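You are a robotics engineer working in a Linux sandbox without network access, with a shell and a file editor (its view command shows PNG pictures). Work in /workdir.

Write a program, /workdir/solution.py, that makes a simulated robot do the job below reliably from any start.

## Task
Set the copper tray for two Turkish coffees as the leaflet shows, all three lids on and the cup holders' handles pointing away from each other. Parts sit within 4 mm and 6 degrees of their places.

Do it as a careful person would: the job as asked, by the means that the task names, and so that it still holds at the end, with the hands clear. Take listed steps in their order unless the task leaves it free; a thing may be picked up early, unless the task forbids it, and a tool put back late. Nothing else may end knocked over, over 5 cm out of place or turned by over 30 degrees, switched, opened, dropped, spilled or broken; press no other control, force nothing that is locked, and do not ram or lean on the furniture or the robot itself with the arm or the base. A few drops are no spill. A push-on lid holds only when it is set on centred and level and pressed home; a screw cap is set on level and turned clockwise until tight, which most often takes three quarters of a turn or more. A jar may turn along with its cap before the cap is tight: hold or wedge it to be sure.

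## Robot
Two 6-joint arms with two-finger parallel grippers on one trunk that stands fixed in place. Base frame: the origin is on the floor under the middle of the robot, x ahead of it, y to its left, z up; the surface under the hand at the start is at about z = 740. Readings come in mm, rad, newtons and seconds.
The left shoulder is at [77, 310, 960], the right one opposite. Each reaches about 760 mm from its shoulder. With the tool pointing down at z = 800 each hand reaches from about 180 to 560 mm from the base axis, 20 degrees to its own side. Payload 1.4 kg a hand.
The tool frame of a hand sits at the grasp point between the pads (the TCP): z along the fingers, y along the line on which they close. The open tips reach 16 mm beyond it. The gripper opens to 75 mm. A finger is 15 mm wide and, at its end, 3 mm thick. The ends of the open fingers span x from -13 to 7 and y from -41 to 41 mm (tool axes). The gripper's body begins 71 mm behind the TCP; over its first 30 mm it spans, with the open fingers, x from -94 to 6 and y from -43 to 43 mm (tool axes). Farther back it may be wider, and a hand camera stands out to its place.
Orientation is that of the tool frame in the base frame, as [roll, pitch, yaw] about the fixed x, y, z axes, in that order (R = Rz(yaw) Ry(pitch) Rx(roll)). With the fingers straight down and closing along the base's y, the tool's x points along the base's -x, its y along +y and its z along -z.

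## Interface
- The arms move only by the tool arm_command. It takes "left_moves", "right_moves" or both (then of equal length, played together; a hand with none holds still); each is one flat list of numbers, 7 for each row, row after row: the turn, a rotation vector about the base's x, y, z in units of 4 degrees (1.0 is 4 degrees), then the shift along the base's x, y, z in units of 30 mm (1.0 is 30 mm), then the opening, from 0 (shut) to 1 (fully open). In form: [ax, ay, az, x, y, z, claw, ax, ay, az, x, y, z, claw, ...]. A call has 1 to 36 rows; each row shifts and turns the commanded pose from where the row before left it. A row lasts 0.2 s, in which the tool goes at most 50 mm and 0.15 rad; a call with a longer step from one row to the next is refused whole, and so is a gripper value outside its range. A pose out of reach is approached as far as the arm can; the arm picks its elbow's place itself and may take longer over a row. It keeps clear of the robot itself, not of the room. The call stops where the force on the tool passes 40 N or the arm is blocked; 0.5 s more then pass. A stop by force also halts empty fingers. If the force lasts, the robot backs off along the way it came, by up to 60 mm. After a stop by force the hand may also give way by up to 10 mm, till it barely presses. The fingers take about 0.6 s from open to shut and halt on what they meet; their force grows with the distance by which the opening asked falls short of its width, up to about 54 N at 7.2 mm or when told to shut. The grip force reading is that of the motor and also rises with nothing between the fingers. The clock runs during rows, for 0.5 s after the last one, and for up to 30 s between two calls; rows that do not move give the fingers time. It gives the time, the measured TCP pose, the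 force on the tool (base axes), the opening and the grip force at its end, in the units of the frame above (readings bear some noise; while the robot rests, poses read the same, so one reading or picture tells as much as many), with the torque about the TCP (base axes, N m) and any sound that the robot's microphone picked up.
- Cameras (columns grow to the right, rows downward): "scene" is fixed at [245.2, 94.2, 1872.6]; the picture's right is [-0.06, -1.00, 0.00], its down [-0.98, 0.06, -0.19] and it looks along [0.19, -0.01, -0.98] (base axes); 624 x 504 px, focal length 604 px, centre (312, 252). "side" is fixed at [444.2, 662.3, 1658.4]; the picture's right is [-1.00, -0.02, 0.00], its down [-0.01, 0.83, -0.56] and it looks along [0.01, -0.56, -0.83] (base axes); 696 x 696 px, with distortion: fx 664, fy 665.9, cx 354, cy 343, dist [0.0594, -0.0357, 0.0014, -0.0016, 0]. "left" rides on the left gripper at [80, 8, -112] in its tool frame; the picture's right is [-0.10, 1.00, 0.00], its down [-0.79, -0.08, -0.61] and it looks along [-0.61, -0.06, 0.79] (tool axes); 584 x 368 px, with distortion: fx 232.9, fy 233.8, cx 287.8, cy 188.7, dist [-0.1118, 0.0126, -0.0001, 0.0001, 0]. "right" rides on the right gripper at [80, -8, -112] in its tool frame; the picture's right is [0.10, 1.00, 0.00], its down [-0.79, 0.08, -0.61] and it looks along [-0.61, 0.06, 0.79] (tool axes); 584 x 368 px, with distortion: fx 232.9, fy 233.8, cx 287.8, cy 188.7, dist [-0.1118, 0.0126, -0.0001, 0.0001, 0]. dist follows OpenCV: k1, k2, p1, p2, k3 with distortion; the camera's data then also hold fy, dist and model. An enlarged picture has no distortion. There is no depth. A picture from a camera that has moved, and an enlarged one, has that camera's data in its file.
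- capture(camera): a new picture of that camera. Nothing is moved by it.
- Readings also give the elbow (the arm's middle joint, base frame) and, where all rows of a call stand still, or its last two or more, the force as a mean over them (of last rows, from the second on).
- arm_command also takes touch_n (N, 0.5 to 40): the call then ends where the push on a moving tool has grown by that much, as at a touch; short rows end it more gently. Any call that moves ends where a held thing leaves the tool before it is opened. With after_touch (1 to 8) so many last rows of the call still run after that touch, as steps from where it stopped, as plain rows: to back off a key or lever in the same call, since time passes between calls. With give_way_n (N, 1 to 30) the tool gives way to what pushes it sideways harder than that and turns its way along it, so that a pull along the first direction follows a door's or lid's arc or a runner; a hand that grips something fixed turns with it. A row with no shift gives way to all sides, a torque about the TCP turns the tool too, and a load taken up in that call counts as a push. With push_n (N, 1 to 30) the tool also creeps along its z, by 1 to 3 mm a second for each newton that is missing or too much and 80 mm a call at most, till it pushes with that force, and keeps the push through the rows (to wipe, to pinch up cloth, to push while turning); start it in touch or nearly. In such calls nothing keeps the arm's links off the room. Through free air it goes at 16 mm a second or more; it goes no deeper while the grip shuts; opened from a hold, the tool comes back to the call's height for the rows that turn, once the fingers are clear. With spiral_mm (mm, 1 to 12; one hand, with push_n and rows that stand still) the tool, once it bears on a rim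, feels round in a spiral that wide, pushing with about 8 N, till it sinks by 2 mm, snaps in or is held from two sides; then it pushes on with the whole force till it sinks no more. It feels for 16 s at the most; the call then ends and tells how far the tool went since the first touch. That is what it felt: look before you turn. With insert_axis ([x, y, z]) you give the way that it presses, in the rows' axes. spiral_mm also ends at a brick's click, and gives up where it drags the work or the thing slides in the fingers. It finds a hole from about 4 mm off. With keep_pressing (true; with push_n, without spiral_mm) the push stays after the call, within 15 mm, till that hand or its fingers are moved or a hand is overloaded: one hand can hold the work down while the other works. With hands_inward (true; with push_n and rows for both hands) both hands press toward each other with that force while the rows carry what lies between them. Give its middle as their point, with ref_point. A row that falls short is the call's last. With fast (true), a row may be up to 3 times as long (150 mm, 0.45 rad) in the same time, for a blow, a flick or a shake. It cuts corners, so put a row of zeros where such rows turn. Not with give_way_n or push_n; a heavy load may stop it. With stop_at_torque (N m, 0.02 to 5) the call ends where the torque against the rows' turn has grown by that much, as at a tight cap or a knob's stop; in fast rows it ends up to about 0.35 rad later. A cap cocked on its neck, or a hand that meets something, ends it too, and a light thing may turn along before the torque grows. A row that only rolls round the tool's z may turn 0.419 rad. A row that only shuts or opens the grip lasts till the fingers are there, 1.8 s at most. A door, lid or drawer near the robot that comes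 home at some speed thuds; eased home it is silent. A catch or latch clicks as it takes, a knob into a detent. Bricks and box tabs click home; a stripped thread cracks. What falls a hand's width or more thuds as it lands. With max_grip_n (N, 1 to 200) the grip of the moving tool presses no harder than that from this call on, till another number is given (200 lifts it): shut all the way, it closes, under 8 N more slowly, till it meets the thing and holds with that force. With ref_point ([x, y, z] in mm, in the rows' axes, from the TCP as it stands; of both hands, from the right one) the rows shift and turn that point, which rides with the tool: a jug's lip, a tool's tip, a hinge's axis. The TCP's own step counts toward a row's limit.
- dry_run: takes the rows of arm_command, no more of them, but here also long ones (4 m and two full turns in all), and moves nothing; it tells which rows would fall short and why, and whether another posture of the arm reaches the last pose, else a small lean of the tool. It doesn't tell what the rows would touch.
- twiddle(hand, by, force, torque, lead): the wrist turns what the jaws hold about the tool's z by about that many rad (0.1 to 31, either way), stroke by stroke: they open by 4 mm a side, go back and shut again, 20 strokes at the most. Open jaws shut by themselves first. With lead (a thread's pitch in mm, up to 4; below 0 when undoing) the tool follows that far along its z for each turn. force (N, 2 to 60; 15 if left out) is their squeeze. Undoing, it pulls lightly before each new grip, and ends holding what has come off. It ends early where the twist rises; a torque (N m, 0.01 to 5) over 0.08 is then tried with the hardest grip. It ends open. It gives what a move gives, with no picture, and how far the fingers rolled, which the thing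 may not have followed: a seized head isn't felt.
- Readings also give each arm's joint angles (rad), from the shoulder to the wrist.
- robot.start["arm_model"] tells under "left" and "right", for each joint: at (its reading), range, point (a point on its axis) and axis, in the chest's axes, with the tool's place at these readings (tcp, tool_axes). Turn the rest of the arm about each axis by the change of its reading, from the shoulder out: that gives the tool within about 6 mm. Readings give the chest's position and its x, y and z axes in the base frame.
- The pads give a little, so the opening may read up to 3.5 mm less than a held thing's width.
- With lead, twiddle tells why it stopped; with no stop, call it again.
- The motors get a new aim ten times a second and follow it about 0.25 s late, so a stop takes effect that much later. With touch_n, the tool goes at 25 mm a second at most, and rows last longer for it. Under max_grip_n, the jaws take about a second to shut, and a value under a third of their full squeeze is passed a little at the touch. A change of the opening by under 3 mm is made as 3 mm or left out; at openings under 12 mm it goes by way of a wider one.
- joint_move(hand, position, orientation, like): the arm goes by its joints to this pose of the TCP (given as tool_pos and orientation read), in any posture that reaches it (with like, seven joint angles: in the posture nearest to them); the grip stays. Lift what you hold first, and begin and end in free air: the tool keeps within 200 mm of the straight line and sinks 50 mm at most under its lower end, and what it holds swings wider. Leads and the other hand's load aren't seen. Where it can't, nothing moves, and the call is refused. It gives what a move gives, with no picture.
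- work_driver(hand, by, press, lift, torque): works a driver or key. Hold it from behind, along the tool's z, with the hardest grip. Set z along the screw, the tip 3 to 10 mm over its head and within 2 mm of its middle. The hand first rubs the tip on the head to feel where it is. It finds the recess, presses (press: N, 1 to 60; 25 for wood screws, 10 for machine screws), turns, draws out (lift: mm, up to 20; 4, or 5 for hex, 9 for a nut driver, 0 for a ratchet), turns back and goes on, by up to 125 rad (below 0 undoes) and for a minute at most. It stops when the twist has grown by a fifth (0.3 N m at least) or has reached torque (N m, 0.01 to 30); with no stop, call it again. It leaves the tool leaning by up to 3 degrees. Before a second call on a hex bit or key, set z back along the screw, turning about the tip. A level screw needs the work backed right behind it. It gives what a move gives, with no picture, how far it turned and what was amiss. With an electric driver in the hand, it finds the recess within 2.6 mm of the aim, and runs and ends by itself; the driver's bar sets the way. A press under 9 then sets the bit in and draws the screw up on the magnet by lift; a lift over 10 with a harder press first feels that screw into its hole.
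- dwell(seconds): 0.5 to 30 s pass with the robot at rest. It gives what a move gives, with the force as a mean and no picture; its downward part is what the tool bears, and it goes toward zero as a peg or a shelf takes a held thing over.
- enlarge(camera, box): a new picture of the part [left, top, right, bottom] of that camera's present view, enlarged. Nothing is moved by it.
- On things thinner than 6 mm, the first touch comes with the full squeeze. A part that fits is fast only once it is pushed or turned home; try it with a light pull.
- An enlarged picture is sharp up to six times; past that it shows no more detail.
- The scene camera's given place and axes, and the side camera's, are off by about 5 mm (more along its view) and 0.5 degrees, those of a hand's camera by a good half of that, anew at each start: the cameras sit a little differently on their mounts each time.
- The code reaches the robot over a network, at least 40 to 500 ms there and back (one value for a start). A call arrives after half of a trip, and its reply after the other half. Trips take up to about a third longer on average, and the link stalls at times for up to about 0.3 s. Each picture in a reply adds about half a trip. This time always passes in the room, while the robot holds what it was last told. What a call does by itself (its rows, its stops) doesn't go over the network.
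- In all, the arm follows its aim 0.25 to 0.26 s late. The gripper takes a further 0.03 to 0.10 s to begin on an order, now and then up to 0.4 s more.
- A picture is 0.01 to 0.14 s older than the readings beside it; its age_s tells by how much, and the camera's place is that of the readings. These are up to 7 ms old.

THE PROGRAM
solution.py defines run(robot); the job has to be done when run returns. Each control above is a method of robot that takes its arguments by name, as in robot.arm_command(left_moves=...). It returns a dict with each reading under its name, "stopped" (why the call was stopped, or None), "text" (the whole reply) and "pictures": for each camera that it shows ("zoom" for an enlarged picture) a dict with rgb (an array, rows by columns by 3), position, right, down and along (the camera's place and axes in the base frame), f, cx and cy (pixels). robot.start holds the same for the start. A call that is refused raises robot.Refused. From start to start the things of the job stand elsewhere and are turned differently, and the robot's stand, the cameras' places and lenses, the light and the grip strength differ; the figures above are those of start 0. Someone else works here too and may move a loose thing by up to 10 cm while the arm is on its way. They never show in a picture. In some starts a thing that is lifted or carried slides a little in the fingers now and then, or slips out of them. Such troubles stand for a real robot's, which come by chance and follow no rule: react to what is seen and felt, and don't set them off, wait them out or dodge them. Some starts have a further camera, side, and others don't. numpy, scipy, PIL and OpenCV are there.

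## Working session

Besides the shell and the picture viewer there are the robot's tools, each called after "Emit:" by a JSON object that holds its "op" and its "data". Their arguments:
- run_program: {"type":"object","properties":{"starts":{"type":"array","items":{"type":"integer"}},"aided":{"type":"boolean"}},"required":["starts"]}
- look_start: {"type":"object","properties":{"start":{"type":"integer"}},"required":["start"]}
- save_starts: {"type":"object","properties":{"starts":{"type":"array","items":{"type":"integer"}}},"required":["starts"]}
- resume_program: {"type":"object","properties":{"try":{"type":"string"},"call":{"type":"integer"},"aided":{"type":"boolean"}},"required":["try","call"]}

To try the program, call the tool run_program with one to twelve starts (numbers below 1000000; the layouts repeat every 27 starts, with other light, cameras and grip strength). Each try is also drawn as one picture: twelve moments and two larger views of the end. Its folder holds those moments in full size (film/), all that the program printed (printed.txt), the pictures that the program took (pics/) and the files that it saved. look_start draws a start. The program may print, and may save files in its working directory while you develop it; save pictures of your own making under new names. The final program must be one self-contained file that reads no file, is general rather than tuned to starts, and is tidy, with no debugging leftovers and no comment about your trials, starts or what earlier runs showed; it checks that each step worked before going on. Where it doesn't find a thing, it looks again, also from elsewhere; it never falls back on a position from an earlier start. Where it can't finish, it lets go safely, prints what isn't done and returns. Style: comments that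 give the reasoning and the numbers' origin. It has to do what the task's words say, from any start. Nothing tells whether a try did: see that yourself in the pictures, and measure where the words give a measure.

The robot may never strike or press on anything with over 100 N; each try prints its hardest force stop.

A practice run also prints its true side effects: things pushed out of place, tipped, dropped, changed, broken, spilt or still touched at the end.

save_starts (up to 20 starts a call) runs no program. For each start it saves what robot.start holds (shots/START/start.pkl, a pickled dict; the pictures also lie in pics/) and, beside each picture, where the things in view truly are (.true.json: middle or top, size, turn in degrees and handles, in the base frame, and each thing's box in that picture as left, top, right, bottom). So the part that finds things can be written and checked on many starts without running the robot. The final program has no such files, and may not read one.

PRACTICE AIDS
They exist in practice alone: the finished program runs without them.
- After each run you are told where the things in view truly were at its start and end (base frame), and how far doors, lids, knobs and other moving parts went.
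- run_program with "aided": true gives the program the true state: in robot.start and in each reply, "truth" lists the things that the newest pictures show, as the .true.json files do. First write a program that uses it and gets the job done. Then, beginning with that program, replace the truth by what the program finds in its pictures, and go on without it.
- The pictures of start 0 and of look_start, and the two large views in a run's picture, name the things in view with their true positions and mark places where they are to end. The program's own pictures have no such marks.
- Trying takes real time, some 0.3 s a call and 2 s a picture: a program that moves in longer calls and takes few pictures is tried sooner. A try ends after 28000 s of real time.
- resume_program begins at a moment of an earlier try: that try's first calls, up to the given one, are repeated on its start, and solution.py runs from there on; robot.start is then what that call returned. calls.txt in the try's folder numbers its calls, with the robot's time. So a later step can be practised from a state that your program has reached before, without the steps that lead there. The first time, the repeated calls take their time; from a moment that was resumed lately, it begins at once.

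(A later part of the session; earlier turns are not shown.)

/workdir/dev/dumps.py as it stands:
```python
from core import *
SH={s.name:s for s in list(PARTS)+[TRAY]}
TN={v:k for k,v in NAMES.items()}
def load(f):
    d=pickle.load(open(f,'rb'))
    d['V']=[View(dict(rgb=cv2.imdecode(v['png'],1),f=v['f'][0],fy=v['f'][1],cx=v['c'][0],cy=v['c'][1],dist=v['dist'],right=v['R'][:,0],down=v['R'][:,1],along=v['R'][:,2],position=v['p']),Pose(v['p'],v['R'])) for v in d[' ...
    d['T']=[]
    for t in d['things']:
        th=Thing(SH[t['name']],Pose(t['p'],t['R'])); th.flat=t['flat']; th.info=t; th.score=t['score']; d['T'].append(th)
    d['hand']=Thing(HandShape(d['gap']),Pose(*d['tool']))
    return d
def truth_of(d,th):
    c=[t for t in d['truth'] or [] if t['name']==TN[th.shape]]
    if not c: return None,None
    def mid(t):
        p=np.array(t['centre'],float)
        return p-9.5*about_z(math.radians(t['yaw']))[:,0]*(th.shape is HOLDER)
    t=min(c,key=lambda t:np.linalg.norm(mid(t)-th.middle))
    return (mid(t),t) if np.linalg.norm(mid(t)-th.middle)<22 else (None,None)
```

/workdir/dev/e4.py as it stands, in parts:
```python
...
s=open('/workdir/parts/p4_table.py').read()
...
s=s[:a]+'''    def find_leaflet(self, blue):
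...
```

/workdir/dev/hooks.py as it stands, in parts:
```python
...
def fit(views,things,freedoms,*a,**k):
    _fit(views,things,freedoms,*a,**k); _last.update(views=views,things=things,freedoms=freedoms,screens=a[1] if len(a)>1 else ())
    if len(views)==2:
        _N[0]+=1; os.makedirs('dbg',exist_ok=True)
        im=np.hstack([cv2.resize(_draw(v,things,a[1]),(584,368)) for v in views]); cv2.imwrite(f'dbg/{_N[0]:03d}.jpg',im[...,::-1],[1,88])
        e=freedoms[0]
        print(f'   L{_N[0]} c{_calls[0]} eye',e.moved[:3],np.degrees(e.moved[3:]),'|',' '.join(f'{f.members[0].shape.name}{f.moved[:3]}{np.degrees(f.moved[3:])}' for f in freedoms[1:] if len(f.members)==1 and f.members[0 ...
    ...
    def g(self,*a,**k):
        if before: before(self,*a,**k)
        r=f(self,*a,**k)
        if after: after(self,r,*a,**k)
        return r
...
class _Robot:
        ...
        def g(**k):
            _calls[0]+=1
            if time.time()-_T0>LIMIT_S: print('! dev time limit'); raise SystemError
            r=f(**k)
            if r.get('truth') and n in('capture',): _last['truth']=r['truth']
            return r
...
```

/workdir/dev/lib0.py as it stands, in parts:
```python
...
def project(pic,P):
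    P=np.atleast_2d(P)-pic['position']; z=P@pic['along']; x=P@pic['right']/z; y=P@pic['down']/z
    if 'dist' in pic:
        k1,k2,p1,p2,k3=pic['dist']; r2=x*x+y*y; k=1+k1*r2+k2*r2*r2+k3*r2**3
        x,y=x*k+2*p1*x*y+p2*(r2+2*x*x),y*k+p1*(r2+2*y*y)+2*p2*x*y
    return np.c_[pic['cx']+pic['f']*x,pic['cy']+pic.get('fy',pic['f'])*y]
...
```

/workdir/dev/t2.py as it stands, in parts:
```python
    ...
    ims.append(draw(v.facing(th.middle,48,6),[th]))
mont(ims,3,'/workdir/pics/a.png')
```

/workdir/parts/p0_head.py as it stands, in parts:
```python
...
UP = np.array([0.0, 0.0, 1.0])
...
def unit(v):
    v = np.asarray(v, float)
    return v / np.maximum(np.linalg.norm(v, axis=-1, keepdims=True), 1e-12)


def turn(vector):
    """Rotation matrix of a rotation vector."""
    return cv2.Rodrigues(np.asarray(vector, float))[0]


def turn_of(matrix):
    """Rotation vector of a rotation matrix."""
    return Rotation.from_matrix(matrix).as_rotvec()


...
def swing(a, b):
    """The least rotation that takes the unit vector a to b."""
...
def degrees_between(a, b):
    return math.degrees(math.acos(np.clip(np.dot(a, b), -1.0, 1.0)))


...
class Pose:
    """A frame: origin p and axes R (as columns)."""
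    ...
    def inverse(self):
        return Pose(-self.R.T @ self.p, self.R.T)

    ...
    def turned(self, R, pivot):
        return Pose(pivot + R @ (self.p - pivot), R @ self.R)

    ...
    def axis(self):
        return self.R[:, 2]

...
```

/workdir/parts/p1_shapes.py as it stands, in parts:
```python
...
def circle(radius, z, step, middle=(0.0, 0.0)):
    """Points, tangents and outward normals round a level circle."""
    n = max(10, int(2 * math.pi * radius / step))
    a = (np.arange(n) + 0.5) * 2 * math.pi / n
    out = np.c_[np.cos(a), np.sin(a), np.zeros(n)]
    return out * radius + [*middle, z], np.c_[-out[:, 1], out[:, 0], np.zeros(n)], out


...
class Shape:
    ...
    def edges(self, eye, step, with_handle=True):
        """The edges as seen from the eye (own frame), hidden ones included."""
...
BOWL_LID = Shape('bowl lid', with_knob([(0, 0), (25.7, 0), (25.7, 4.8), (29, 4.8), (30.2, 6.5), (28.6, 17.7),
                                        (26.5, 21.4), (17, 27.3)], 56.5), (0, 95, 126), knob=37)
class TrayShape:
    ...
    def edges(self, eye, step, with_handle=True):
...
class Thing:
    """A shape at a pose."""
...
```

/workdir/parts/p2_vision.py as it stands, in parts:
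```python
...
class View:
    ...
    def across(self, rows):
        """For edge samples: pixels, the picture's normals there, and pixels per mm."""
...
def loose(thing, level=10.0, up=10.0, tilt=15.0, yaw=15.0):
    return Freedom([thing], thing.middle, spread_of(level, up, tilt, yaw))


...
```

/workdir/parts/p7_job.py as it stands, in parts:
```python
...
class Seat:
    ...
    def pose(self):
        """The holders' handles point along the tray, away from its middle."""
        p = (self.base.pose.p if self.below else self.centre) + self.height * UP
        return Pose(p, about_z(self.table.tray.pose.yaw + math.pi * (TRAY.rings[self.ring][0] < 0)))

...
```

```bash
cd /workdir && cat parts/p2_vision.py
```

```text
# ------------------------------------------------------------------ pictures and fitting

def channels(rgb):
    """Brightness, two hues and goldness.  They are logarithms, so that shade and a
    colour cast shift them evenly and leave the steps at edges as they are."""
    r, g, b = cv2.split(np.log(rgb.astype(np.float32) + 12))
    gold = g - b - 0.5 * np.abs(r - g - 0.2)      # gold has r - g near 0.2, copper near 0.55
    return cv2.merge([(r + g + b) / 3, 1.5 * (r - g), 1.5 * (g - b), gold])


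class View:
    """A picture with its camera; the pose's axes are right, down and along."""

    def __init__(self, picture, pose=None):
        axes = np.array([picture['right'], picture['down'], picture['along']]).T
        self.pose = pose or Pose(picture['position'], Rotation.from_matrix(axes).as_matrix())
        self.f = np.array([picture['f'], picture.get('fy', picture['f'])])
        self.centre = np.array([picture['cx'], picture['cy']])
        self.dist = picture.get('dist')
        self.rgb = picture['rgb']
        self.size = np.array(self.rgb.shape[1::-1])
        self.pyramid = [self.rgb]

    @cached_property
    def data(self):
        return cv2.GaussianBlur(channels(self.rgb), (0, 0), 0.7)

    def project(self, points):
        """Pixel coordinates (from the picture's corner) and depths of points."""
        q = self.pose.into(np.atleast_2d(points))
        depth = np.maximum(q[:, 2], 1e-3)
        xy = np.clip(q[:, :2] / depth[:, None], -3, 3)
        if self.dist is not None:
            k1, k2, p1, p2, k3 = self.dist
            x, y = xy.T
            r2 = x * x + y * y
            k = 1 + r2 * (k1 + r2 * (k2 + r2 * k3))
            xy = np.c_[x * k + 2 * p1 * x * y + p2 * (r2 + 2 * x * x),
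                       y * k + p1 * (r2 + 2 * y * y) + 2 * p2 * x * y]
        return xy * self.f + self.centre, depth

    def shows(self, points, border=0.0):
        uv, depth = self.project(points)
        return (depth > 20) & np.all((uv > border) & (uv < self.size - border), axis=1)

    def sample(self, image, uv):
        uv = (uv - 0.5).astype(np.float32)
        return cv2.remap(image, uv[..., 0], uv[..., 1], cv2.INTER_LINEAR, borderMode=cv2.BORDER_REPLICATE)

    def across(self, rows):
        """For edge samples: pixels, the picture's normals there, and pixels per mm."""
        uv = self.project(rows[:, :3])[0]
        side = unit(np.cross(rows[:, 3:6], rows[:, :3] - self.pose.p))
        side *= np.where(np.sum(side * rows[:, 6:9], axis=1) < 0, -1, 1)[:, None]
        run = unit(self.project(rows[:, :3] + 0.1 * rows[:, 3:6])[0] - uv)
        normal = np.c_[run[:, 1], -run[:, 0]]
        scale = np.sum((self.project(rows[:, :3] + 0.1 * side)[0] - uv) * normal, axis=1) / 0.1
        return uv, normal * np.sign(scale)[:, None], np.maximum(np.abs(scale), 1e-3), side

    def measure(self, rows, reach):
        """Looks across each edge sample, reach mm to either side.  Gives the direction of
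        the look, the offsets (mm) and strengths (0 to 1) of the best three edges found,
        and the size of a pixel."""
        uv, normal, scale, side = self.across(rows)
        kind, width = rows[:, 9], rows[:, 10] * scale
        half = int(2 * (reach * np.median(scale) + width.max()) + 8)
        t = np.arange(-half, half + 1) * 0.5
        uv = uv + normal * (width * (kind == PLAIN))[:, None]
        line = uv[:, None] + normal[:, None] * t[:, None]
        run = 1.5 * np.c_[-normal[:, 1], normal[:, 0]][:, None]
        data = sum(self.sample(self.data, line + k * run) for k in (-1, 0, 1)) / 3
        slope = np.zeros_like(data)
        slope[:, 2:-2] = data[:, 4:] - data[:, :-4]
        plain = np.linalg.norm(slope[..., :3], axis=2)
        gold = np.ascontiguousarray(slope[..., 3])
        # A wire is a rise of goldness and a fall, its own width apart.
        column, row = np.meshgrid(np.arange(len(t)) + 0.5, np.arange(len(rows)) + 0.5)
        apart = 2 * np.hypot(width, 1.0)[:, None] - 0.3
        rise = np.maximum(self.sample(gold, np.dstack([column - apart, row])), 0)
        fall = np.maximum(-self.sample(gold, np.dstack([column + apart, row])), 0)
        response = np.where(kind[:, None] == WIRE, np.sqrt(rise * fall),
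                            np.where(kind[:, None] == PLAIN, plain, np.maximum(-gold, 0)))
        left, mid, right = response[:, :-2], response[:, 1:-1], response[:, 2:]
        offset = (t[1:-1] + 0.25 * (right - left) / np.maximum(2 * mid - left - right, 1e-6)) / scale[:, None]
        peak = (mid > left) & (mid >= right) & (np.abs(offset) < reach)
        strength = np.where(peak, mid * mid / (mid * mid + 0.08 ** 2), 0)    # grain stays under 0.04
        best = np.argsort(-strength * (1 - 0.4 * np.minimum(np.abs(offset) / reach, 1)), axis=1)[:, :3]
        return (side, np.take_along_axis(np.where(peak, offset, 0), best, 1),
                np.take_along_axis(strength, best, 1), 1 / scale)

    def ray_to(self, uv, height):
        """Where the ray through a pixel (of a picture without distortion) is at that height."""
        ray = self.pose.R @ [*((uv - self.centre) / self.f), 1.0]
        return self.pose.p + ray * (height - self.pose.p[2]) / min(ray[2], -0.05)

    def facing(self, point, half, scale, along=None):
        """What a camera in the same place would show that looks straight at the point (or along
        the given way), half mm to each side of it at scale pixels per mm."""
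        along = unit(point - self.pose.p) if along is None else along
        right = unit(np.cross(self.pose.R[:, 1], along))
        down = np.cross(along, right)
        n = int(half * scale)
        x, y = np.meshgrid(*[(np.arange(2 * n) + 0.5 - n) / scale] * 2)
        points = point + x.reshape(-1, 1) * right + y.reshape(-1, 1) * down
        off_x, off_y, distance = np.array([right, down, along]) @ (point - self.pose.p)
        halvings = int(np.clip(math.log2(self.f[0] / distance / scale) + 0.3, 0, 3))
        while len(self.pyramid) <= halvings:
            self.pyramid.append(cv2.resize(self.pyramid[-1], None, fx=0.5, fy=0.5, interpolation=cv2.INTER_AREA))
        uv = self.project(points)[0].reshape(2 * n, 2 * n, 2) / 2 ** halvings
        return View(dict(position=self.pose.p, right=right, down=down, along=along, f=distance * scale,
                         cx=n - off_x * scale, cy=n - off_y * scale, rgb=self.sample(self.pyramid[halvings], uv)))


def enlarged(robot, camera, view, point, half):
    """A new picture that shows half mm above and below the point, enlarged six times at most."""
    (uv,), (depth,) = view.project(point)
    size = view.size * np.clip(2 * half * view.f[0] / depth / view.size[1], 1 / 6, 0.9)
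    corner = np.clip(uv - size / 2, 0, view.size - size)
    box = [int(round(edge)) for edge in (*corner, *(corner + size))]
    return View(robot.enlarge(camera=camera, box=box)['pictures']['zoom'], view.pose)


def stitched(tiles):
    """One picture from enlarged parts of a camera's view."""
    f = tiles[0]['f']
    boxes = [np.array([-t['cx'], -t['cy'], t['rgb'].shape[1] - t['cx'], t['rgb'].shape[0] - t['cy']]) * f / t['f']
             for t in tiles]
    corner = np.min(boxes, axis=0)[:2]
    width, height = np.round(np.max(boxes, axis=0)[2:] - corner).astype(int)
    rgb = np.zeros((height, width, 3), np.uint8)
    for tile, box in zip(tiles, boxes):
        k = f / tile['f']
        rgb = cv2.warpAffine(tile['rgb'], np.c_[k * np.eye(2), box[:2] - corner + (k - 1) / 2], (width, height),
                             rgb, cv2.INTER_NEAREST, cv2.BORDER_TRANSPARENT)
    return dict(tiles[0], rgb=rgb, cx=-corner[0], cy=-corner[1])


def spread_of(level, up, tilt, yaw):
    """A covariance from mm level and up and from degrees of tilt and of yaw."""
    return np.diag(np.r_[level, level, up, np.radians([tilt, tilt, yaw])] ** 2)


class Freedom:
    """Things or views that may move as one in a fit, and how far that is likely: the
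    covariance of their shift and of their turn about the pivot."""

    def __init__(self, members, pivot, covariance):
        self.members, self.pivot = members, np.array(pivot, float)
        self.covariance = self.left_over = covariance        # before the fit and after it
        self.moved = np.zeros(6)

    def apply(self, twist):
        R = turn(twist[3:])
        for member in self.members:
            member.pose = member.pose.turned(R, self.pivot).shifted(twist[:3])
        self.pivot = self.pivot + twist[:3]
        self.moved += twist


def loose(thing, level=10.0, up=10.0, tilt=15.0, yaw=15.0):
    return Freedom([thing], thing.middle, spread_of(level, up, tilt, yaw))


def fit(views, things, freedoms, reaches, screens=(), step=3.0, with_handle=True):
    """Moves the freedoms till the things' edges lie on those of the pictures.  Each round
    looks less far.  Sets each thing's score: the share of its edges that were found."""
    screens = list(screens)
    # Glints and shadows make a part look a percent larger or smaller; that must not pass for distance.
    sized = [thing for thing in things if isinstance(thing.shape, Shape)]
    prior = block_diag(*[np.linalg.inv(f.covariance) for f in freedoms], np.eye(len(sized)) / 0.012 ** 2)
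    for reach in reaches:
        parts = []
        for index, thing in enumerate(things):
            rows = thing.edges(views[0].pose.p, step, screens, with_handle)
            for view in views:                      # the sharpest view comes first
                shown = view.shows(rows[:, :3], 5) if len(rows) else np.zeros(0, bool)
                seen, rows = rows[shown], rows[~shown]
                if len(seen) == 0:
                    continue
                side, offset, strength, pixel = view.measure(seen, reach)
                growth = np.sum(side * (seen[:, :3] - thing.middle), axis=1, keepdims=True)
                jacobian = np.hstack([((thing in f.members) - (view in f.members))
                                      * np.c_[side, np.cross(seen[:, :3] - f.pivot, side)] for f in freedoms]
                                     + [growth * (thing is other) for other in sized])
                parts.append((jacobian, offset, strength, pixel, seen[:, 9], np.full(len(seen), index)))
        for thing in things:
            thing.score = thing.gold = thing.seen = 0
        if not parts:
            return
        jacobian, offset, strength, pixel, kind, owner = map(np.concatenate, zip(*parts))
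        # An edge is good to half a pixel; the shapes to 0.15 mm at wires, 0.4 mm elsewhere.
        noise = np.hypot(0.5 * pixel, np.where(kind == PLAIN, 0.4, 0.15))
        moved = np.concatenate([f.moved for f in freedoms] + [np.zeros(len(sized))])
        twist = np.zeros(len(prior))
        for share in (0.6, 0.45, 0.3, 0.2, 0.12):
            sigma = np.hypot(share * reach, noise)[:, None]
            miss = offset - (jacobian @ twist)[:, None]
            weight = strength * np.exp(-0.5 * (miss / sigma) ** 2)
            weight /= weight.sum(axis=1, keepdims=True) + 0.15
            # Neighbouring samples share their errors: about six of them count as one.
            weight /= 6 * (noise[:, None] ** 2 + 0.25 * (sigma ** 2 - noise[:, None] ** 2))
            normal = jacobian.T @ (jacobian * weight.sum(axis=1)[:, None]) + prior
            twist = np.linalg.solve(normal, jacobian.T @ (weight * offset).sum(axis=1) - prior @ moved)
        for k, freedom in enumerate(freedoms):
            freedom.apply(twist[6 * k:6 * k + 6])
    miss = offset - (jacobian @ twist)[:, None]
    found = (strength * np.exp(-0.125 * (miss / noise[:, None]) ** 2)).max(axis=1)
    for index, thing in enumerate(things):
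        own, gold = owner == index, (owner == index) & (kind != PLAIN)
        thing.seen = int(own.sum())
        thing.score = float(found[own].sum() / (own.sum() + 3))
        thing.gold = float(found[gold].sum() / max(gold.sum() + 1, 16))
    left_over = np.linalg.inv(normal)
    for k, freedom in enumerate(freedoms):
        freedom.left_over = left_over[6 * k:6 * k + 6, 6 * k:6 * k + 6]


class Finder:
    """Finds where in a view a set of edges fits, by adding up shifted maps of edges in
    each direction.  It is meant for views with about one pixel per mm."""

    def __init__(self, view):
        self.view, self.maps = view, {}

    def map(self, kind, sector):
        if (kind, sector) not in self.maps:
            data = self.view.data
            n = np.array([math.cos(sector * math.pi / 8), math.sin(sector * math.pi / 8)])

            def at(image, shift):
                return cv2.warpAffine(image, np.c_[np.eye(2), -shift], image.shape[1::-1],
                                      borderMode=cv2.BORDER_REPLICATE)
            gold, run = np.ascontiguousarray(data[..., 3]), np.array([-n[1], n[0]])
            if kind == WIRE:
                value = gold - np.maximum(at(gold, 2.5 * n), at(gold, -2.5 * n))
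                value -= 0.7 * np.maximum(gold - np.maximum(at(gold, 2.5 * run), at(gold, -2.5 * run)), 0)
            elif kind == GOLD_EDGE:
                value = 0.7 * (at(gold, -1.2 * n) - at(gold, 1.2 * n) - np.abs(at(gold, run) - at(gold, -run)))
            else:
                value = (np.linalg.norm((at(data, n) - at(data, -n))[..., :3], axis=2)
                         - np.linalg.norm((at(data, run) - at(data, -run))[..., :3], axis=2))
            value = np.maximum(value, 0) ** 2
            value = cv2.dilate(value / (value + 0.08 ** 2), np.ones((3, 3), np.uint8))
            value = cv2.GaussianBlur(value, (0, 0), 0.9)
            # Where edges are everywhere, as in print, one more of them tells little.
            self.maps[kind, sector] = value - 0.7 * cv2.blur(value, (21, 21))
        return self.maps[kind, sector]

    def scores(self, rows, border, roll=0.0):
        """How well the edges fit when the picture's middle is moved to each pixel that is at
        least border away from its sides; they may be rolled about that middle."""
        uv, normal, scale, _ = self.view.across(rows)
        kinds = rows[:, 9].astype(int)
        uv = uv + normal * (rows[:, 10] * scale * (kinds == PLAIN))[:, None] - self.view.size / 2
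        corners = np.round(uv @ about_z(roll)[:2, :2].T).astype(int) + border
        angles = np.arctan2(normal[:, 1], normal[:, 0]) + roll
        sectors = np.round(angles * 8 / math.pi).astype(int) % np.where(kinds == GOLD_EDGE, 16, 8)
        inside = np.all((corners >= 0) & (corners <= 2 * border), axis=1)
        w, h = self.view.size - 2 * border
        total = np.zeros((h, w), np.float32)
        for (x, y), kind, sector in zip(corners[inside].tolist(), kinds[inside].tolist(), sectors[inside].tolist()):
            total += self.map(kind, sector)[y:y + h, x:x + w]
        return total / (inside.sum() + 4)

    def best(self, rows, border, count=1, roll=0.0):
        """The best places for the edges: their scores, and their shifts in pixels."""
        scores, found = self.scores(rows, border, roll), []
        for _ in range(count):
            _, value, _, (x, y) = cv2.minMaxLoc(scores)
            found.append((value, np.array([x, y]) + border - self.view.size / 2))
            cv2.circle(scores, (x, y), 12, -1.0, -1)
        return found
```

```bash
cd /workdir && cat > dev/t70.py <<'E'
from dumps import *
import sys
run,n=sys.argv[1],int(sys.argv[2])
d=load(f'/workdir/runs/{run}/dump/{n:03d}.pkl')
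lid=[t for t in d['T'] if t.info['held'] or (t.shape is BOWL_LID)][0]
tool=Pose(*d['tool']); start=lid.pose
scr=[d['hand']]+d['T']
ims=[]
def draw(view,things,screens):
    im=cv2.resize(view.rgb,None,fx=2,fy=2,interpolation=cv2.INTER_CUBIC)
    for t in things:
        rows=t.edges(view.pose.p,2.0,screens); uv,nn,sc,_=view.across(rows)
        for (u,v),k in zip(uv,rows[:,9]): cv2.circle(im,(int((2*u-.5)*16),int((2*v-.5)*16)),18,[(0,255,0),(0,0,255),(255,0,255)][int(k)],-1,cv2.LINE_AA,4)
    return im
print(truth_of(d,lid)[1])
for a in (0,-4,-8,-12,4,8,12):
    lid.pose=start.turned(turn(math.radians(a)*tool.R[:,1]),lid.middle)
    fit(d['V'],[lid],[loose(lid,3,3,5,5)],[3,2,1.5,1.5],scr)
    print(a,'score %.3f gold %.2f seen %d tilt %.1f'%(lid.score,lid.gold,lid.seen,lid.tilt),lid.pose.axis.round(3),(lid.pose.p-start.p).round(1))
    if a in(0,int(sys.argv[3])): ims.append(draw(d['V'][0],[lid],scr))
uv=d['V'][0].project(lid.middle)[0][0]*2; x,y=uv.astype(int)
ims.append(cv2.resize(d['V'][0].rgb,None,fx=2,fy=2,interpolation=cv2.INTER_CUBIC))
cv2.imwrite('/workdir/pics/a.png',np.hstack([i[max(y-230,0):y+230,max(x-220,0):x+220] for i in ims])[...,::-1])
E
cd dev && python t70.py 048_start111 27 8 && python t70.py 047_start104 30 8 | head -9;  python t70.py 048_start111 31 8;  python t70.py 048_start111 27 -8 >/dev/null
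```

```text
{'name': 'large sweet lid', 'centre': [552.0, 68.0, 819.0], 'size': [61.0, 61.0, 56.0], 'yaw': -175.0, 'tilt': 8, 'foot_top_z': [786.0, 852.0]}
0 score 0.812 gold 0.79 seen 116 tilt 1.9 [0.03 0.   1.  ] [-0.3  0.  -0.4]
-4 score 0.804 gold 0.80 seen 118 tilt 2.9 [-0.05 -0.02  1.  ] [1.7 0.3 0.1]
-8 score 0.828 gold 0.79 seen 116 tilt 8.7 [-0.13 -0.07  0.99] [3.4 1.5 1.2]
-12 score 0.827 gold 0.79 seen 116 tilt 8.9 [-0.14 -0.07  0.99] [3.6 1.6 1.3]
4 score 0.822 gold 0.80 seen 114 tilt 3.8 [0.06 0.02 1.  ] [-1.1 -0.5 -0.5]
8 score 0.821 gold 0.79 seen 113 tilt 4.8 [0.08 0.03 1.  ] [-1.5 -0.8 -0.6]
12 score 0.816 gold 0.80 seen 115 tilt 6.0 [0.1  0.04 0.99] [-1.8 -1.  -0.6]
{'name': 'large sweet lid', 'centre': [542.0, 66.0, 813.0], 'size': [61.0, 61.0, 56.0], 'yaw': 160.0, 'tilt': 8, 'foot_top_z': [780.0, 847.0]}
0 score 0.805 gold 0.59 seen 94 tilt 0.8 [-0.   -0.01  1.  ] [ 0.1  0.1 -0.2]
-4 score 0.806 gold 0.61 seen 95 tilt 1.1 [-0.01 -0.01  1.  ] [0.4 0.1 0. ]
-8 score 0.837 gold 0.66 seen 98 tilt 8.0 [-0.14 -0.01  0.99] [ 3.3 -0.   1.3]
-12 score 0.836 gold 0.64 seen 99 tilt 8.5 [-0.15 -0.01  0.99] [ 3.5 -0.   1.3]
4 score 0.807 gold 0.59 seen 93 tilt 1.0 [ 0.01 -0.01  1.  ] [-0.3  0.  -0.2]
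8 score 0.799 gold 0.60 seen 92 tilt 1.8 [ 0.03 -0.01  1.  ] [-0.7 -0.  -0.2]
12 score 0.776 gold 0.63 seen 106 tilt 5.8 [ 0.1  -0.    0.99] [-2.1 -0.2  0.1]
{'name': 'large sweet lid', 'centre': [556.0, 68.0, 813.0], 'size': [61.0, 61.0, 56.0], 'yaw': -175.0, 'tilt': 7, 'foot_top_z': [780.0, 846.0]}
0 score 0.778 gold 0.71 seen 128 tilt 1.2 [0.   0.02 1.  ] [-0.7 -1.1  0.7]
-4 score 0.798 gold 0.73 seen 129 tilt 4.4 [-0.07 -0.03  1.  ] [0.7 0.2 1.9]
-8 score 0.798 gold 0.74 seen 128 tilt 4.6 [-0.07 -0.03  1.  ] [0.9 0.3 1.8]
-12 score 0.796 gold 0.73 seen 130 tilt 4.8 [-0.08 -0.03  1.  ] [1.  0.4 1.8]
4 score 0.783 gold 0.70 seen 120 tilt 5.9 [0.09 0.05 0.99] [-3.1 -1.8 -0.2]
8 score 0.781 gold 0.70 seen 117 tilt 6.2 [0.09 0.06 0.99] [-3.2 -1.9 -0.2]
12 score 0.775 gold 0.68 seen 118 tilt 9.7 [0.15 0.08 0.99] [-4.7 -2.5 -0.4]
```

View /workdir/pics/a.png

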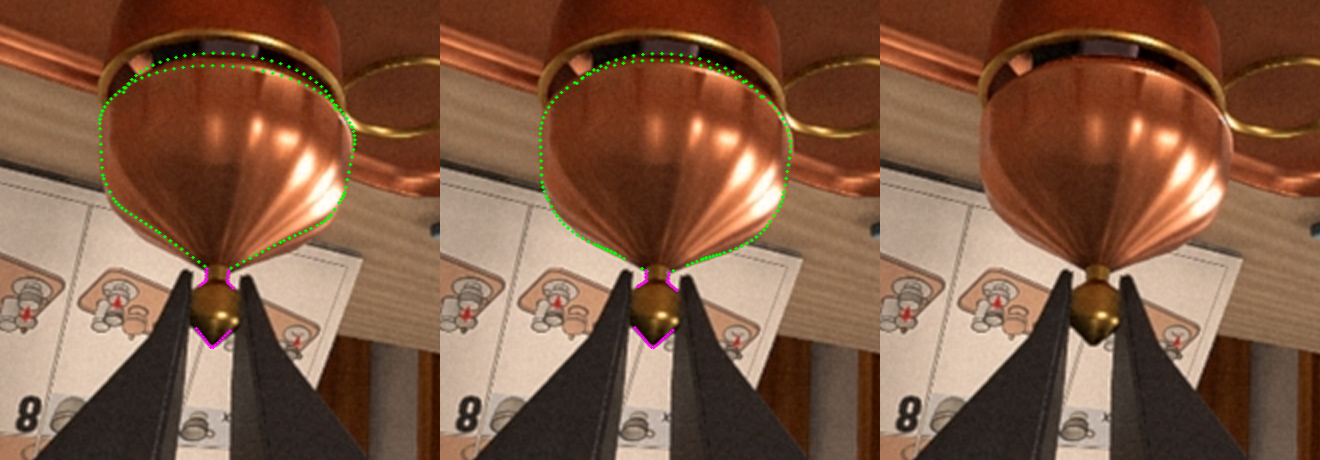

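```bash
cd /workdir/dev && cat > t71.py <<'E'
from dumps import *
import sys,glob
# sequences of looks with a held part: est tilt / true tilt, and swing of the estimated grip against the first one
for run in sorted(glob.glob('/workdir/runs/04[5-8]_*')):
    seq=[];out=[]
    def flush():
        if seq and seq[0][0] in sys.argv[1:]: print(run[-12:],seq[0][0],'n',seq[0][1],'lean %.0f'%seq[-1][5],' '.join(f'{s[2]:+.0f}|{s[3]:.0f}/{s[4]}' for s in seq[:12]))
        seq.clear()
    for f in sorted(glob.glob(run+'/dump/*.pkl')):
        d=pickle.load(open(f,'rb')); h=[t for t in d['things'] if t['held']]
        if not h: flush(); continue
        t=h[0]; th=Thing(SH[t['name']],Pose(t['p'],t['R'])); tool=Pose(*d['tool']); g=tool.inverse()*th.pose
        if not seq: g0=g
        p,tr=truth_of(d,th)
        seq.append((t['name'],f[-7:-4],math.degrees(turn_of(swing(g0.axis,g.axis))[1]),th.tilt,tr['tilt'] if tr else '?',degrees_between(tool.axis,-UP)))
    flush()
E
python t71.py 'bowl lid' | cut -c1-170; python t71.py 'cup lid' | cut -c1-150
```

```text
045_start207 bowl lid n 020 lean 31 +0|1/1 +1|2/1 +0|1/1 +1|1/0 +1|0/1 +1|0/1 +1|1/0
045_start208 bowl lid n 018 lean 31 +0|0/1 +0|1/1 +1|2/1 +0|1/1 +1|0/0 +1|1/1
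/045_start94 bowl lid n 018 lean 40 +0|1/1 -0|0/0 +1|1/0 +1|1/1 +1|1/1 +1|0/0
/045_start95 bowl lid n 018 lean 54 +0|12/12 +1|2/1 +1|1/2 +0|1/2 +1|0/0 +2|1/0
/045_start96 bowl lid n 018 lean 44 +0|13/3 +0|0/10 +1|1/10 +1|1/10 +1|1/10 +1|1/10 +0|1/10
/045_start96 bowl lid n 030 lean 28 +0|9/9 -1|1/1 -1|1/0 -1|0/0 -1|0/0 -1|1/0
/045_start97 bowl lid n 023 lean 44 +0|2/1 -0|1/2 -0|0/1 -1|0/1 -2|1/1
/045_start97 bowl lid n 033 lean 22 +0|3/1 -2|2/2 -3|1/1 -3|1/0 -3|1/0 -3|1/0
046_start100 bowl lid n 017 lean 30 +0|1/1 +1|1/2 +1|0/1 +3|2/1 +3|2/1 +5|4/0 +4|3/0
046_start101 bowl lid n 019 lean 47 +0|2/1 +0|1/1 -0|0/1 -1|1/1 -2|2/1 -2|2/1 -2|2/1
046_start102 bowl lid n 017 lean 34 +0|3/2 +0|1/1 +2|2/1 +2|1/4 +1|1/4 +1|1/3 +1|1/3
046_start207 bowl lid n 024 lean 31 +0|1/1 +0|1/1 +1|1/1 +1|1/1 +1|1/1 +1|1/1 +1|1/1
046_start208 bowl lid n 018 lean 31 +0|2/1 -0|1/1 +0|1/0 +0|1/1 +1|1/0 +1|1/0
/046_start98 bowl lid n 020 lean 30 +0|1/1 -0|0/1 +0|1/0 +0|1/0
/046_start99 bowl lid n 019 lean 28 +0|0/1 +0|1/2 +0|0/1 -0|0/2 -0|0/1 -1|2/1 -1|0/1 -1|0/1 -1|0/1
047_start103 bowl lid n 019 lean 40 +0|2/1 +1|2/4 +4|3/2 +4|1/1 +5|1/1 +6|3/1 +7|3/0
047_start103 bowl lid n 031 lean 15 +0|0/1 +0|0/1 +0|0/1 -0|1/0 +0|0/1
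047_start104 bowl lid n 021 lean 47 +0|7/1 -0|0/5 +2|2/5 +2|0/7 +2|1/7 +3|0/8 +3|1/7 +3|0/8 +3|0/7 +3|1/8 +3|1/8 +3|1/8
047_start104 bowl lid n 038 lean 27 +0|8/6 -3|4/5 -4|1/1 -4|1/1 -4|1/1 -4|1/2 -4|1/1
047_start105 bowl lid n 018 lean 39 +0|1/2 +1|2/2 +1|0/1 +3|2/1 +4|3/1 +4|4/0 +4|3/0
047_start106 bowl lid n 017 lean 44 +0|1/1 +5|6/3 +7|2/2 +8|1/5 +9|1/4 +9|0/6 +9|0/6 +8|1/5
047_start208 bowl lid n 018 lean 29 +0|0/1
047_start208 bowl lid n 022 lean 30 +0|6/5 +0|1/1 +0|0/1 +1|1/1 +1|1/0
/047_start98 bowl lid n 020 lean 32 +0|1/1 -0|0/0 +1|0/1 +1|1/1 +1|0/1 +1|1/2 +2|1/1 +1|1/2 +1|0/2 +1|0/2 +1|0/2
048_start107 bowl lid n 018 lean 31 +0|1/1 +1|1/1 +0|0/1 -0|1/0 -0|0/0 -1|2/0
048_start108 bowl lid n 019 lean 29 +0|0/1 +0|1/2 -0|1/1 -1|0/2 -1|1/2 -1|1/1 -1|1/1
048_start109 bowl lid n 019 lean 44 +0|16/13 +1|2/3 +1|1/5 +2|1/5 +2|1/5 +2|1/6 +2|0/5 +1|1/5 +1|1/5
048_start110 bowl lid n 017 lean 30 +0|1/1 +1|1/1 +0|1/1 -1|1/0 -1|1/1 -1|1/0 -1|1/0 -1|1/0
048_start111 bowl lid n 019 lean 44 +0|4/1 +1|2/3 +1|0/4 +3|2/4 +3|1/6 +4|1/6 +6|2/7 +4|1/9 +4|1/8 +6|1/9 +6|1/8
048_start111 bowl lid n 035 lean 23 +0|8/8 +1|2/1 +1|0/0 +1|0/0 +1|0/0 +1|0/0
048_start112 bowl lid n 017 lean 55 +0|2/1 -0|1/1 +1|2/1 +1|0/2 +2|0/2
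048_start113 bowl lid n 017 lean 30 +0|0/1 -0|1/1 -0|0/1 -1|2/1 -1|1/3 +0|2/2 -1|1/1 -1|1/0 -1|0/2 -1|0/2 -1|1/1 -1|1/2
048_start113 bowl lid n 037 lean 8 +0|12/11 -1|0/1 -0|1/1 -1|1/1 -1|1/1
045_start208 cup lid n 129 lean 7 +0|1/0 -0|0/1 -1|1/1 -0|0/0 +0|0/1
045_start208 cup lid n 139 lean 14 +0|17/19 -1|0/0 -1|1/1 -5|4/5 -9|3/8 -13|3/10 -17|3/6 -14|1/1
045_start208 cup lid n 153 lean 31 +0|1/1 -0|0/0 +0|0/0 -0|0/0 -1|1/0 -0|1/0 -1|1/1
/045_start94 cup lid n 117 lean 1 +0|1/0 -1|0/1 -1|1/0 -0|1/0 +0|1/0
/045_start94 cup lid n 127 lean 30 +0|1/1 -0|0/1 -1|0/1 -1|0/1 -1|0/0 -2|1/0 -1|0/0
/045_start95 cup lid n 123 lean 7 +0|1/1 -0|1/1 -0|0/0 -0|1/0 +0|1/0 +0|1/0
/045_start95 cup lid n 134 lean 29 +0|2/1 -1|1/1 -1|0/0 -2|1/0 -2|1/1 -2|0/1
/045_start95 cup lid n 145 lean 7 +0|1/1
/045_start95 cup lid n 231 lean 8 +0|1/1 +0|1/0 +0|0/0 +0|0/0
/045_start96 cup lid n 149 lean 1 +0|1/1 -0|1/1 -0|0/1 +1|1/1 +0|1/0 +0|1/0
/045_start96 cup lid n 160 lean 9 +0|0/1 -0|1/1 -0|0/0 -0|1/1 -0|1/1 +0|1/0
/045_start97 cup lid n 164 lean 1 +0|0/0 -1|1/1 -0|0/1 -1|0/0 -0|0/0
/045_start97 cup lid n 174 lean 8 +0|2/0 -1|2/2 -1|0/1 -1|1/0
046_start100 cup lid n 129 lean 8 +0|0/1 -0|1/0 -0|0/1 -1|0/1 -0|0/1
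046_start100 cup lid n 141 lean 38 +0|1/2 +1|2/2 +1|0/0 +0|2/1 +0|0/1 +0|0/1 +1|0/1
046_start101 cup lid n 144 lean 15 +0|16/17 -1|1/2 -1|0/1 -1|0/1 -1|0/1 -1|0/1
046_start101 cup lid n 155 lean 16 +0|1/1 -0|0/1 +0|1/1 +0|0/1 +0|0/0 +1|1/1
046_start102 cup lid n 119 lean 0 +0|1/0 +0|0/1 +0|0/1 +0|0/1 +0|0/1
046_start102 cup lid n 129 lean 8 +0|1/0 -0|1/1 -0|0/0 -0|0/0 +0|1/0 +0|1/0 +0|1/1
046_start207 cup lid n 180 lean 8 +0|1/0 -0|1/0 -0|0/1 -0|0/1 -0|0/0 -0|0/0 -0|0/0
046_start207 cup lid n 192 lean 22 +0|0/0 -1|0/0 -0|0/0 -1|0/0
046_start208 cup lid n 323 lean 7 +0|0/1 +0|0/1 +0|0/1 +0|0/1 -0|1/1 -1|1/1
046_start208 cup lid n 336 lean 40 +0|23/22 +1|2/2 +1|2/4 +0|1/3 -1|3/3 -2|1/1 -1|1/1 -2|1/1 -2|1/1
/046_start98 cup lid n 115 lean 7 +0|1/1 +0|1/1 -0|0/1 -0|0/1 -0|0/0
/046_start98 cup lid n 125 lean 4 +0|17/18
/046_start98 cup lid n 129 lean 9 +0|1/0 -0|1/1 -0|0/1 -0|0/1 -0|0/1 -0|0/0 +0|0/0 -0|0/0
/046_start98 cup lid n 142 lean 4 +0|2/1 -2|2/2 -3|1/1 -3|0/1 -1|3/7 +1|2/4 +1|0/2 +3|2/5 +4|1/4 +4|1/3 +5|2/4 +5|0/2
/046_start98 cup lid n 162 lean 2 +0|1/13 +10|11/13 +10|0/2 +11|1/2 +10|0/1 +10|0/2 +11|0/2 +10|0/1 +11|0/1 +10|0/2 +10|0/2 +10|0/2
/046_start98 cup lid n 185 lean 21 +0|18/18 +0|1/1 -1|1/1 -1|0/0 -1|0/0 +5|6/8 +6|1/2 +6|0/1 +5|0/1 +6|0/1 +6|1/1 +6|0/1
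/046_start98 cup lid n 206 lean 15 +0|14/14 +0|1/1 -1|1/0 -1|1/0 -0|1/1 -0|0/0 -0|0/1 -1|0/1 -0|0/1 -0|0/1 -0|1/1 +0|0/1
/046_start98 cup lid n 226 lean 3 +0|4/7 +1|1/3 +0|1/2 -0|1/2 +1|1/3 -0|1/3 -0|0/2 -0|1/3 -0|0/3 -1|0/3 +0|1/3 -1|1/4
/046_start98 cup lid n 247 lean 1 +0|12/13 +0|1/2 +0|0/1 +0|0/1 -0|0/2 -1|1/1 +0|1/2 +0|2/3 +0|0/1 +0|0/1 +0|1/3 +1|1/2
/046_start98 cup lid n 267 lean 1 +0|15/16 -0|1/1 -0|0/1 -0|1/2 -0|1/2 -0|0/1 -0|1/3 -0|0/2 -0|1/3 -0|0/3 +0|0/2 -0|1/3
/046_start98 cup lid n 284 lean 6 +0|15/16 +0|0/1 +0|0/1 +0|0/1 +1|1/0 -3|4/5 -5|2/4 -6|1/2 -6|0/1 -6|1/1 -5|0/0 -5|1/0
/046_start98 cup lid n 302 lean 2 +0|2/1 +0|0/1 -0|0/1 -0|0/1 -0|0/1 -0|1/2 -0|0/1 -0|0/1 -0|0/1 -1|1/2 -0|0/1 -0|0/1
/046_start98 cup lid n 325 lean 28 +0|19/19 +0|1/1 +0|0/0 -1|2/0 -0|1/1 +4|4/5 +4|0/2 +7|2/8 +10|3/6 +11|1/3 +12|0/1 +12|0/1
/046_start98 cup lid n 345 lean 8 +0|3/9 +11|9/9 +12|1/0 +11|1/0 +11|1/0 +11|0/1 +11|0/1 +11|0/1 +11|0/1 +11|0/1 +11|0/1 +11|1/1
/046_start98 cup lid n 368 lean 2 +0|16/16 +1|0/1 +1|0/1 +1|1/1 +1|0/1 +1|0/1 +1|1/1 +1|0/1 +1|0/1 +1|0/1 +1|0/1 +0|1/1
/046_start98 cup lid n 386 lean 11 +0|19/17 +0|1/2 +0|0/1 -0|1/1 -1|1/2 -2|1/1 -2|1/1 -3|1/1 -4|0/0 -4|0/0 -4|0/0 -4|1/1
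/046_start98 cup lid n 406 lean 2 +0|3/5 +1|1/2 +1|0/1 +0|0/1 +0|0/2 -0|1/2 +0|0/1 -0|0/1 -0|1/2 -0|0/2 -0|1/2 -0|0/2
/046_start98 cup lid n 425 lean 23 +0|15/14 -0|0/1 -0|0/1 -0|0/1
/046_start98 cup lid n 467 lean 0 +0|1/0 +0|1/1 -0|1/0 -1|1/0 -1|2/1
/046_start98 cup lid n 477 lean 9 +0|3/2 +0|1/1 +0|0/1 -0|0/0
/046_start98 cup lid n 499 lean 1 +0|2/0 +1|0/1 +1|0/0 +1|0/0 +1|1/0
/046_start99 cup lid n 118 lean 8 +0|2/1 +0|1/1 -0|1/1 -1|0/1 -1|0/1 -1|0/1
/046_start99 cup lid n 129 lean 22 +0|0/0 -0|0/0 -1|1/0 -0|0/0 -1|0/0 -1|0/0
047_start103 cup lid n 162 lean 1 +0|1/1 +0|1/0 +0|0/1 +1|1/0
047_start103 cup lid n 171 lean 2 +0|2/0 -1|2/2 -2|1/1 -3|1/1 -3|0/1 -3|0/1 -3|1/1 -3|1/1
047_start104 cup lid n 159 lean 8 +0|1/1 -0|1/0 +0|0/1 +0|1/0 -0|1/0
047_start104 cup lid n 169 lean 16 +0|1/1 -0|0/1 +1|1/0 +1|1/1 +1|1/0
047_start105 cup lid n 117 lean 7 +0|1/0 +1|1/1 +1|0/0 +1|0/0 +2|1/0 +2|1/0
047_start105 cup lid n 128 lean 30 +0|2/1 -1|0/1 -1|1/1 -1|1/1 -2|1/1 -2|1/0
047_start106 cup lid n 147 lean 15 +0|16/17 -1|1/1 -1|0/0 -1|0/0
047_start106 cup lid n 156 lean 47 +0|5/3 +0|1/2 -0|1/2 +0|1/2 +0|0/2 +0|0/2 -0|1/1
047_start208 cup lid n 148 lean 7 +0|2/1 -1|1/3 -1|0/1 -1|0/1 -1|1/2 -1|1/1 -1|1/1
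047_start208 cup lid n 160 lean 38 +0|20/20 +1|1/1 -0|1/1 -0|0/1 -1|1/1 -1|1/1 +0|1/0
/047_start98 cup lid n 158 lean 7 +0|1/1 -0|0/1 +0|0/1 +0|1/1 -0|1/1 +0|0/1 -0|1/1
/047_start98 cup lid n 170 lean 14 +0|18/18 -1|1/1 -1|1/0 -1|0/0 -2|1/0 -1|0/0
048_start107 cup lid n 129 lean 22 +0|1/1 -0|0/0 -1|0/1 -0|0/0
048_start107 cup lid n 140 lean 38 +0|1/1 +0|0/0 +0|0/0 -0|0/0
048_start108 cup lid n 130 lean 9 +0|1/1 -0|1/1 +0|1/1 +0|2/2 +0|2/2 +0|1/0 +0|1/0 +0|1/0
048_start108 cup lid n 143 lean 22 +0|0/1 +0|1/2 +1|1/1 +1|0/1 +1|1/1 +0|0/0
048_start109 cup lid n 135 lean 16 +0|1/1 -0|0/0 -1|0/1 -0|0/0 -0|0/0
048_start109 cup lid n 145 lean 29 +0|0/0 +0|1/1 +0|0/0 -0|0/0 -0|1/1
048_start110 cup lid n 119 lean 16 +0|0/1 -0|1/1 -1|1/0 -0|0/0 -0|0/0 +0|0/0 +0|0/0
048_start110 cup lid n 131 lean 22 +0|1/1 -1|1/1 +0|1/0 +0|1/0 +0|1/1 +0|0/1 -0|0/0 -0|0/0 -0|0/0
048_start111 cup lid n 144 lean 1 +0|1/0 +0|1/1 -0|1/1 +0|0/1 -0|0/1 -0|1/1
048_start111 cup lid n 155 lean 7 +0|1/1 -0|1/1 -1|0/0 -0|1/0 -0|1/0 -1|1/0 -0|1/0
048_start112 cup lid n 114 lean 2 +0|2/0 -0|1/1 -1|1/1 -1|0/0
048_start112 cup lid n 123 lean 37 +0|3/1 +3|4/1 +4|1/4 +4|1/4 +4|1/5 +5|1/4 +5|1/5 +4|1/6 +4|0/5 +5|0/5 +5|1/4
048_start113 cup lid n 158 lean 8 +0|2/1 -1|1/1 -1|1/1 -1|1/1
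048_start113 cup lid n 169 lean 30 +0|0/0 +1|1/1 -0|1/0 -1|1/0 -1|1/0 -1|1/0
```

```bash
cd /workdir/dev && cat > t72.py <<'E'
from dumps import *
import sys
def draw(view,things,screens,k=3):
    im=cv2.resize(view.rgb,None,fx=k,fy=k,interpolation=cv2.INTER_CUBIC)
    for t in things:
        rows=t.edges(view.pose.p,2.0,screens); uv,nn,sc,_=view.across(rows)
        for (u,v),kk in zip(uv,rows[:,9]): cv2.circle(im,(int((k*u-.5)*16),int((k*v-.5)*16)),18,[(0,255,0),(0,0,255),(255,0,255)][int(kk)],-1,cv2.LINE_AA,4)
    return im
ims=[]
for run,n in (('047_start103',26),('047_start105',25)):
    d=load(f'/workdir/runs/{run}/dump/{n:03d}.pkl')
    lid=[t for t in d['T'] if t.shape is BOWL_LID][0]; scr=[d['hand']]+d['T']
    print(truth_of(d,lid)[1],lid.tilt,unit(lid.middle-d['V'][0].pose.p))
    lid.pose=lid.pose.turned(swing(lid.pose.axis,UP),lid.middle)
    fit(d['V'],[lid],[loose(lid,3,3,.01,5)],[3,2,1.5,1.5],scr); print(lid.score)
    x,y=(d['V'][0].project(lid.middle)[0][0]*3).astype(int)
    crop=lambda i:cv2.copyMakeBorder(i,300,300,300,300,0)[y+20:y+580,x+30:x+570]
    ims.append(np.hstack([crop(draw(d['V'][0],[lid],scr)),crop(draw(d['V'][0],[],scr))]))
cv2.imwrite('/workdir/pics/a.png',np.vstack(ims)[...,::-1])
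E
python t72.py
```

```text
{'name': 'large sweet lid', 'centre': [542.0, 65.0, 810.0], 'size': [61.0, 61.0, 56.0], 'yaw': 25.0, 'tilt': 0, 'foot_top_z': [782.0, 838.0]} 5.357326442813561 [ 0.84  0.2  -0.51]
0.8604329167525696
{'name': 'large sweet lid', 'centre': [488.0, 124.0, 810.0], 'size': [61.0, 61.0, 56.0], 'yaw': -43.0, 'tilt': 0, 'foot_top_z': [782.0, 838.0]} 0.9953795476994844 [ 0.74  0.42 -0.52]
0.6992264075763128
```

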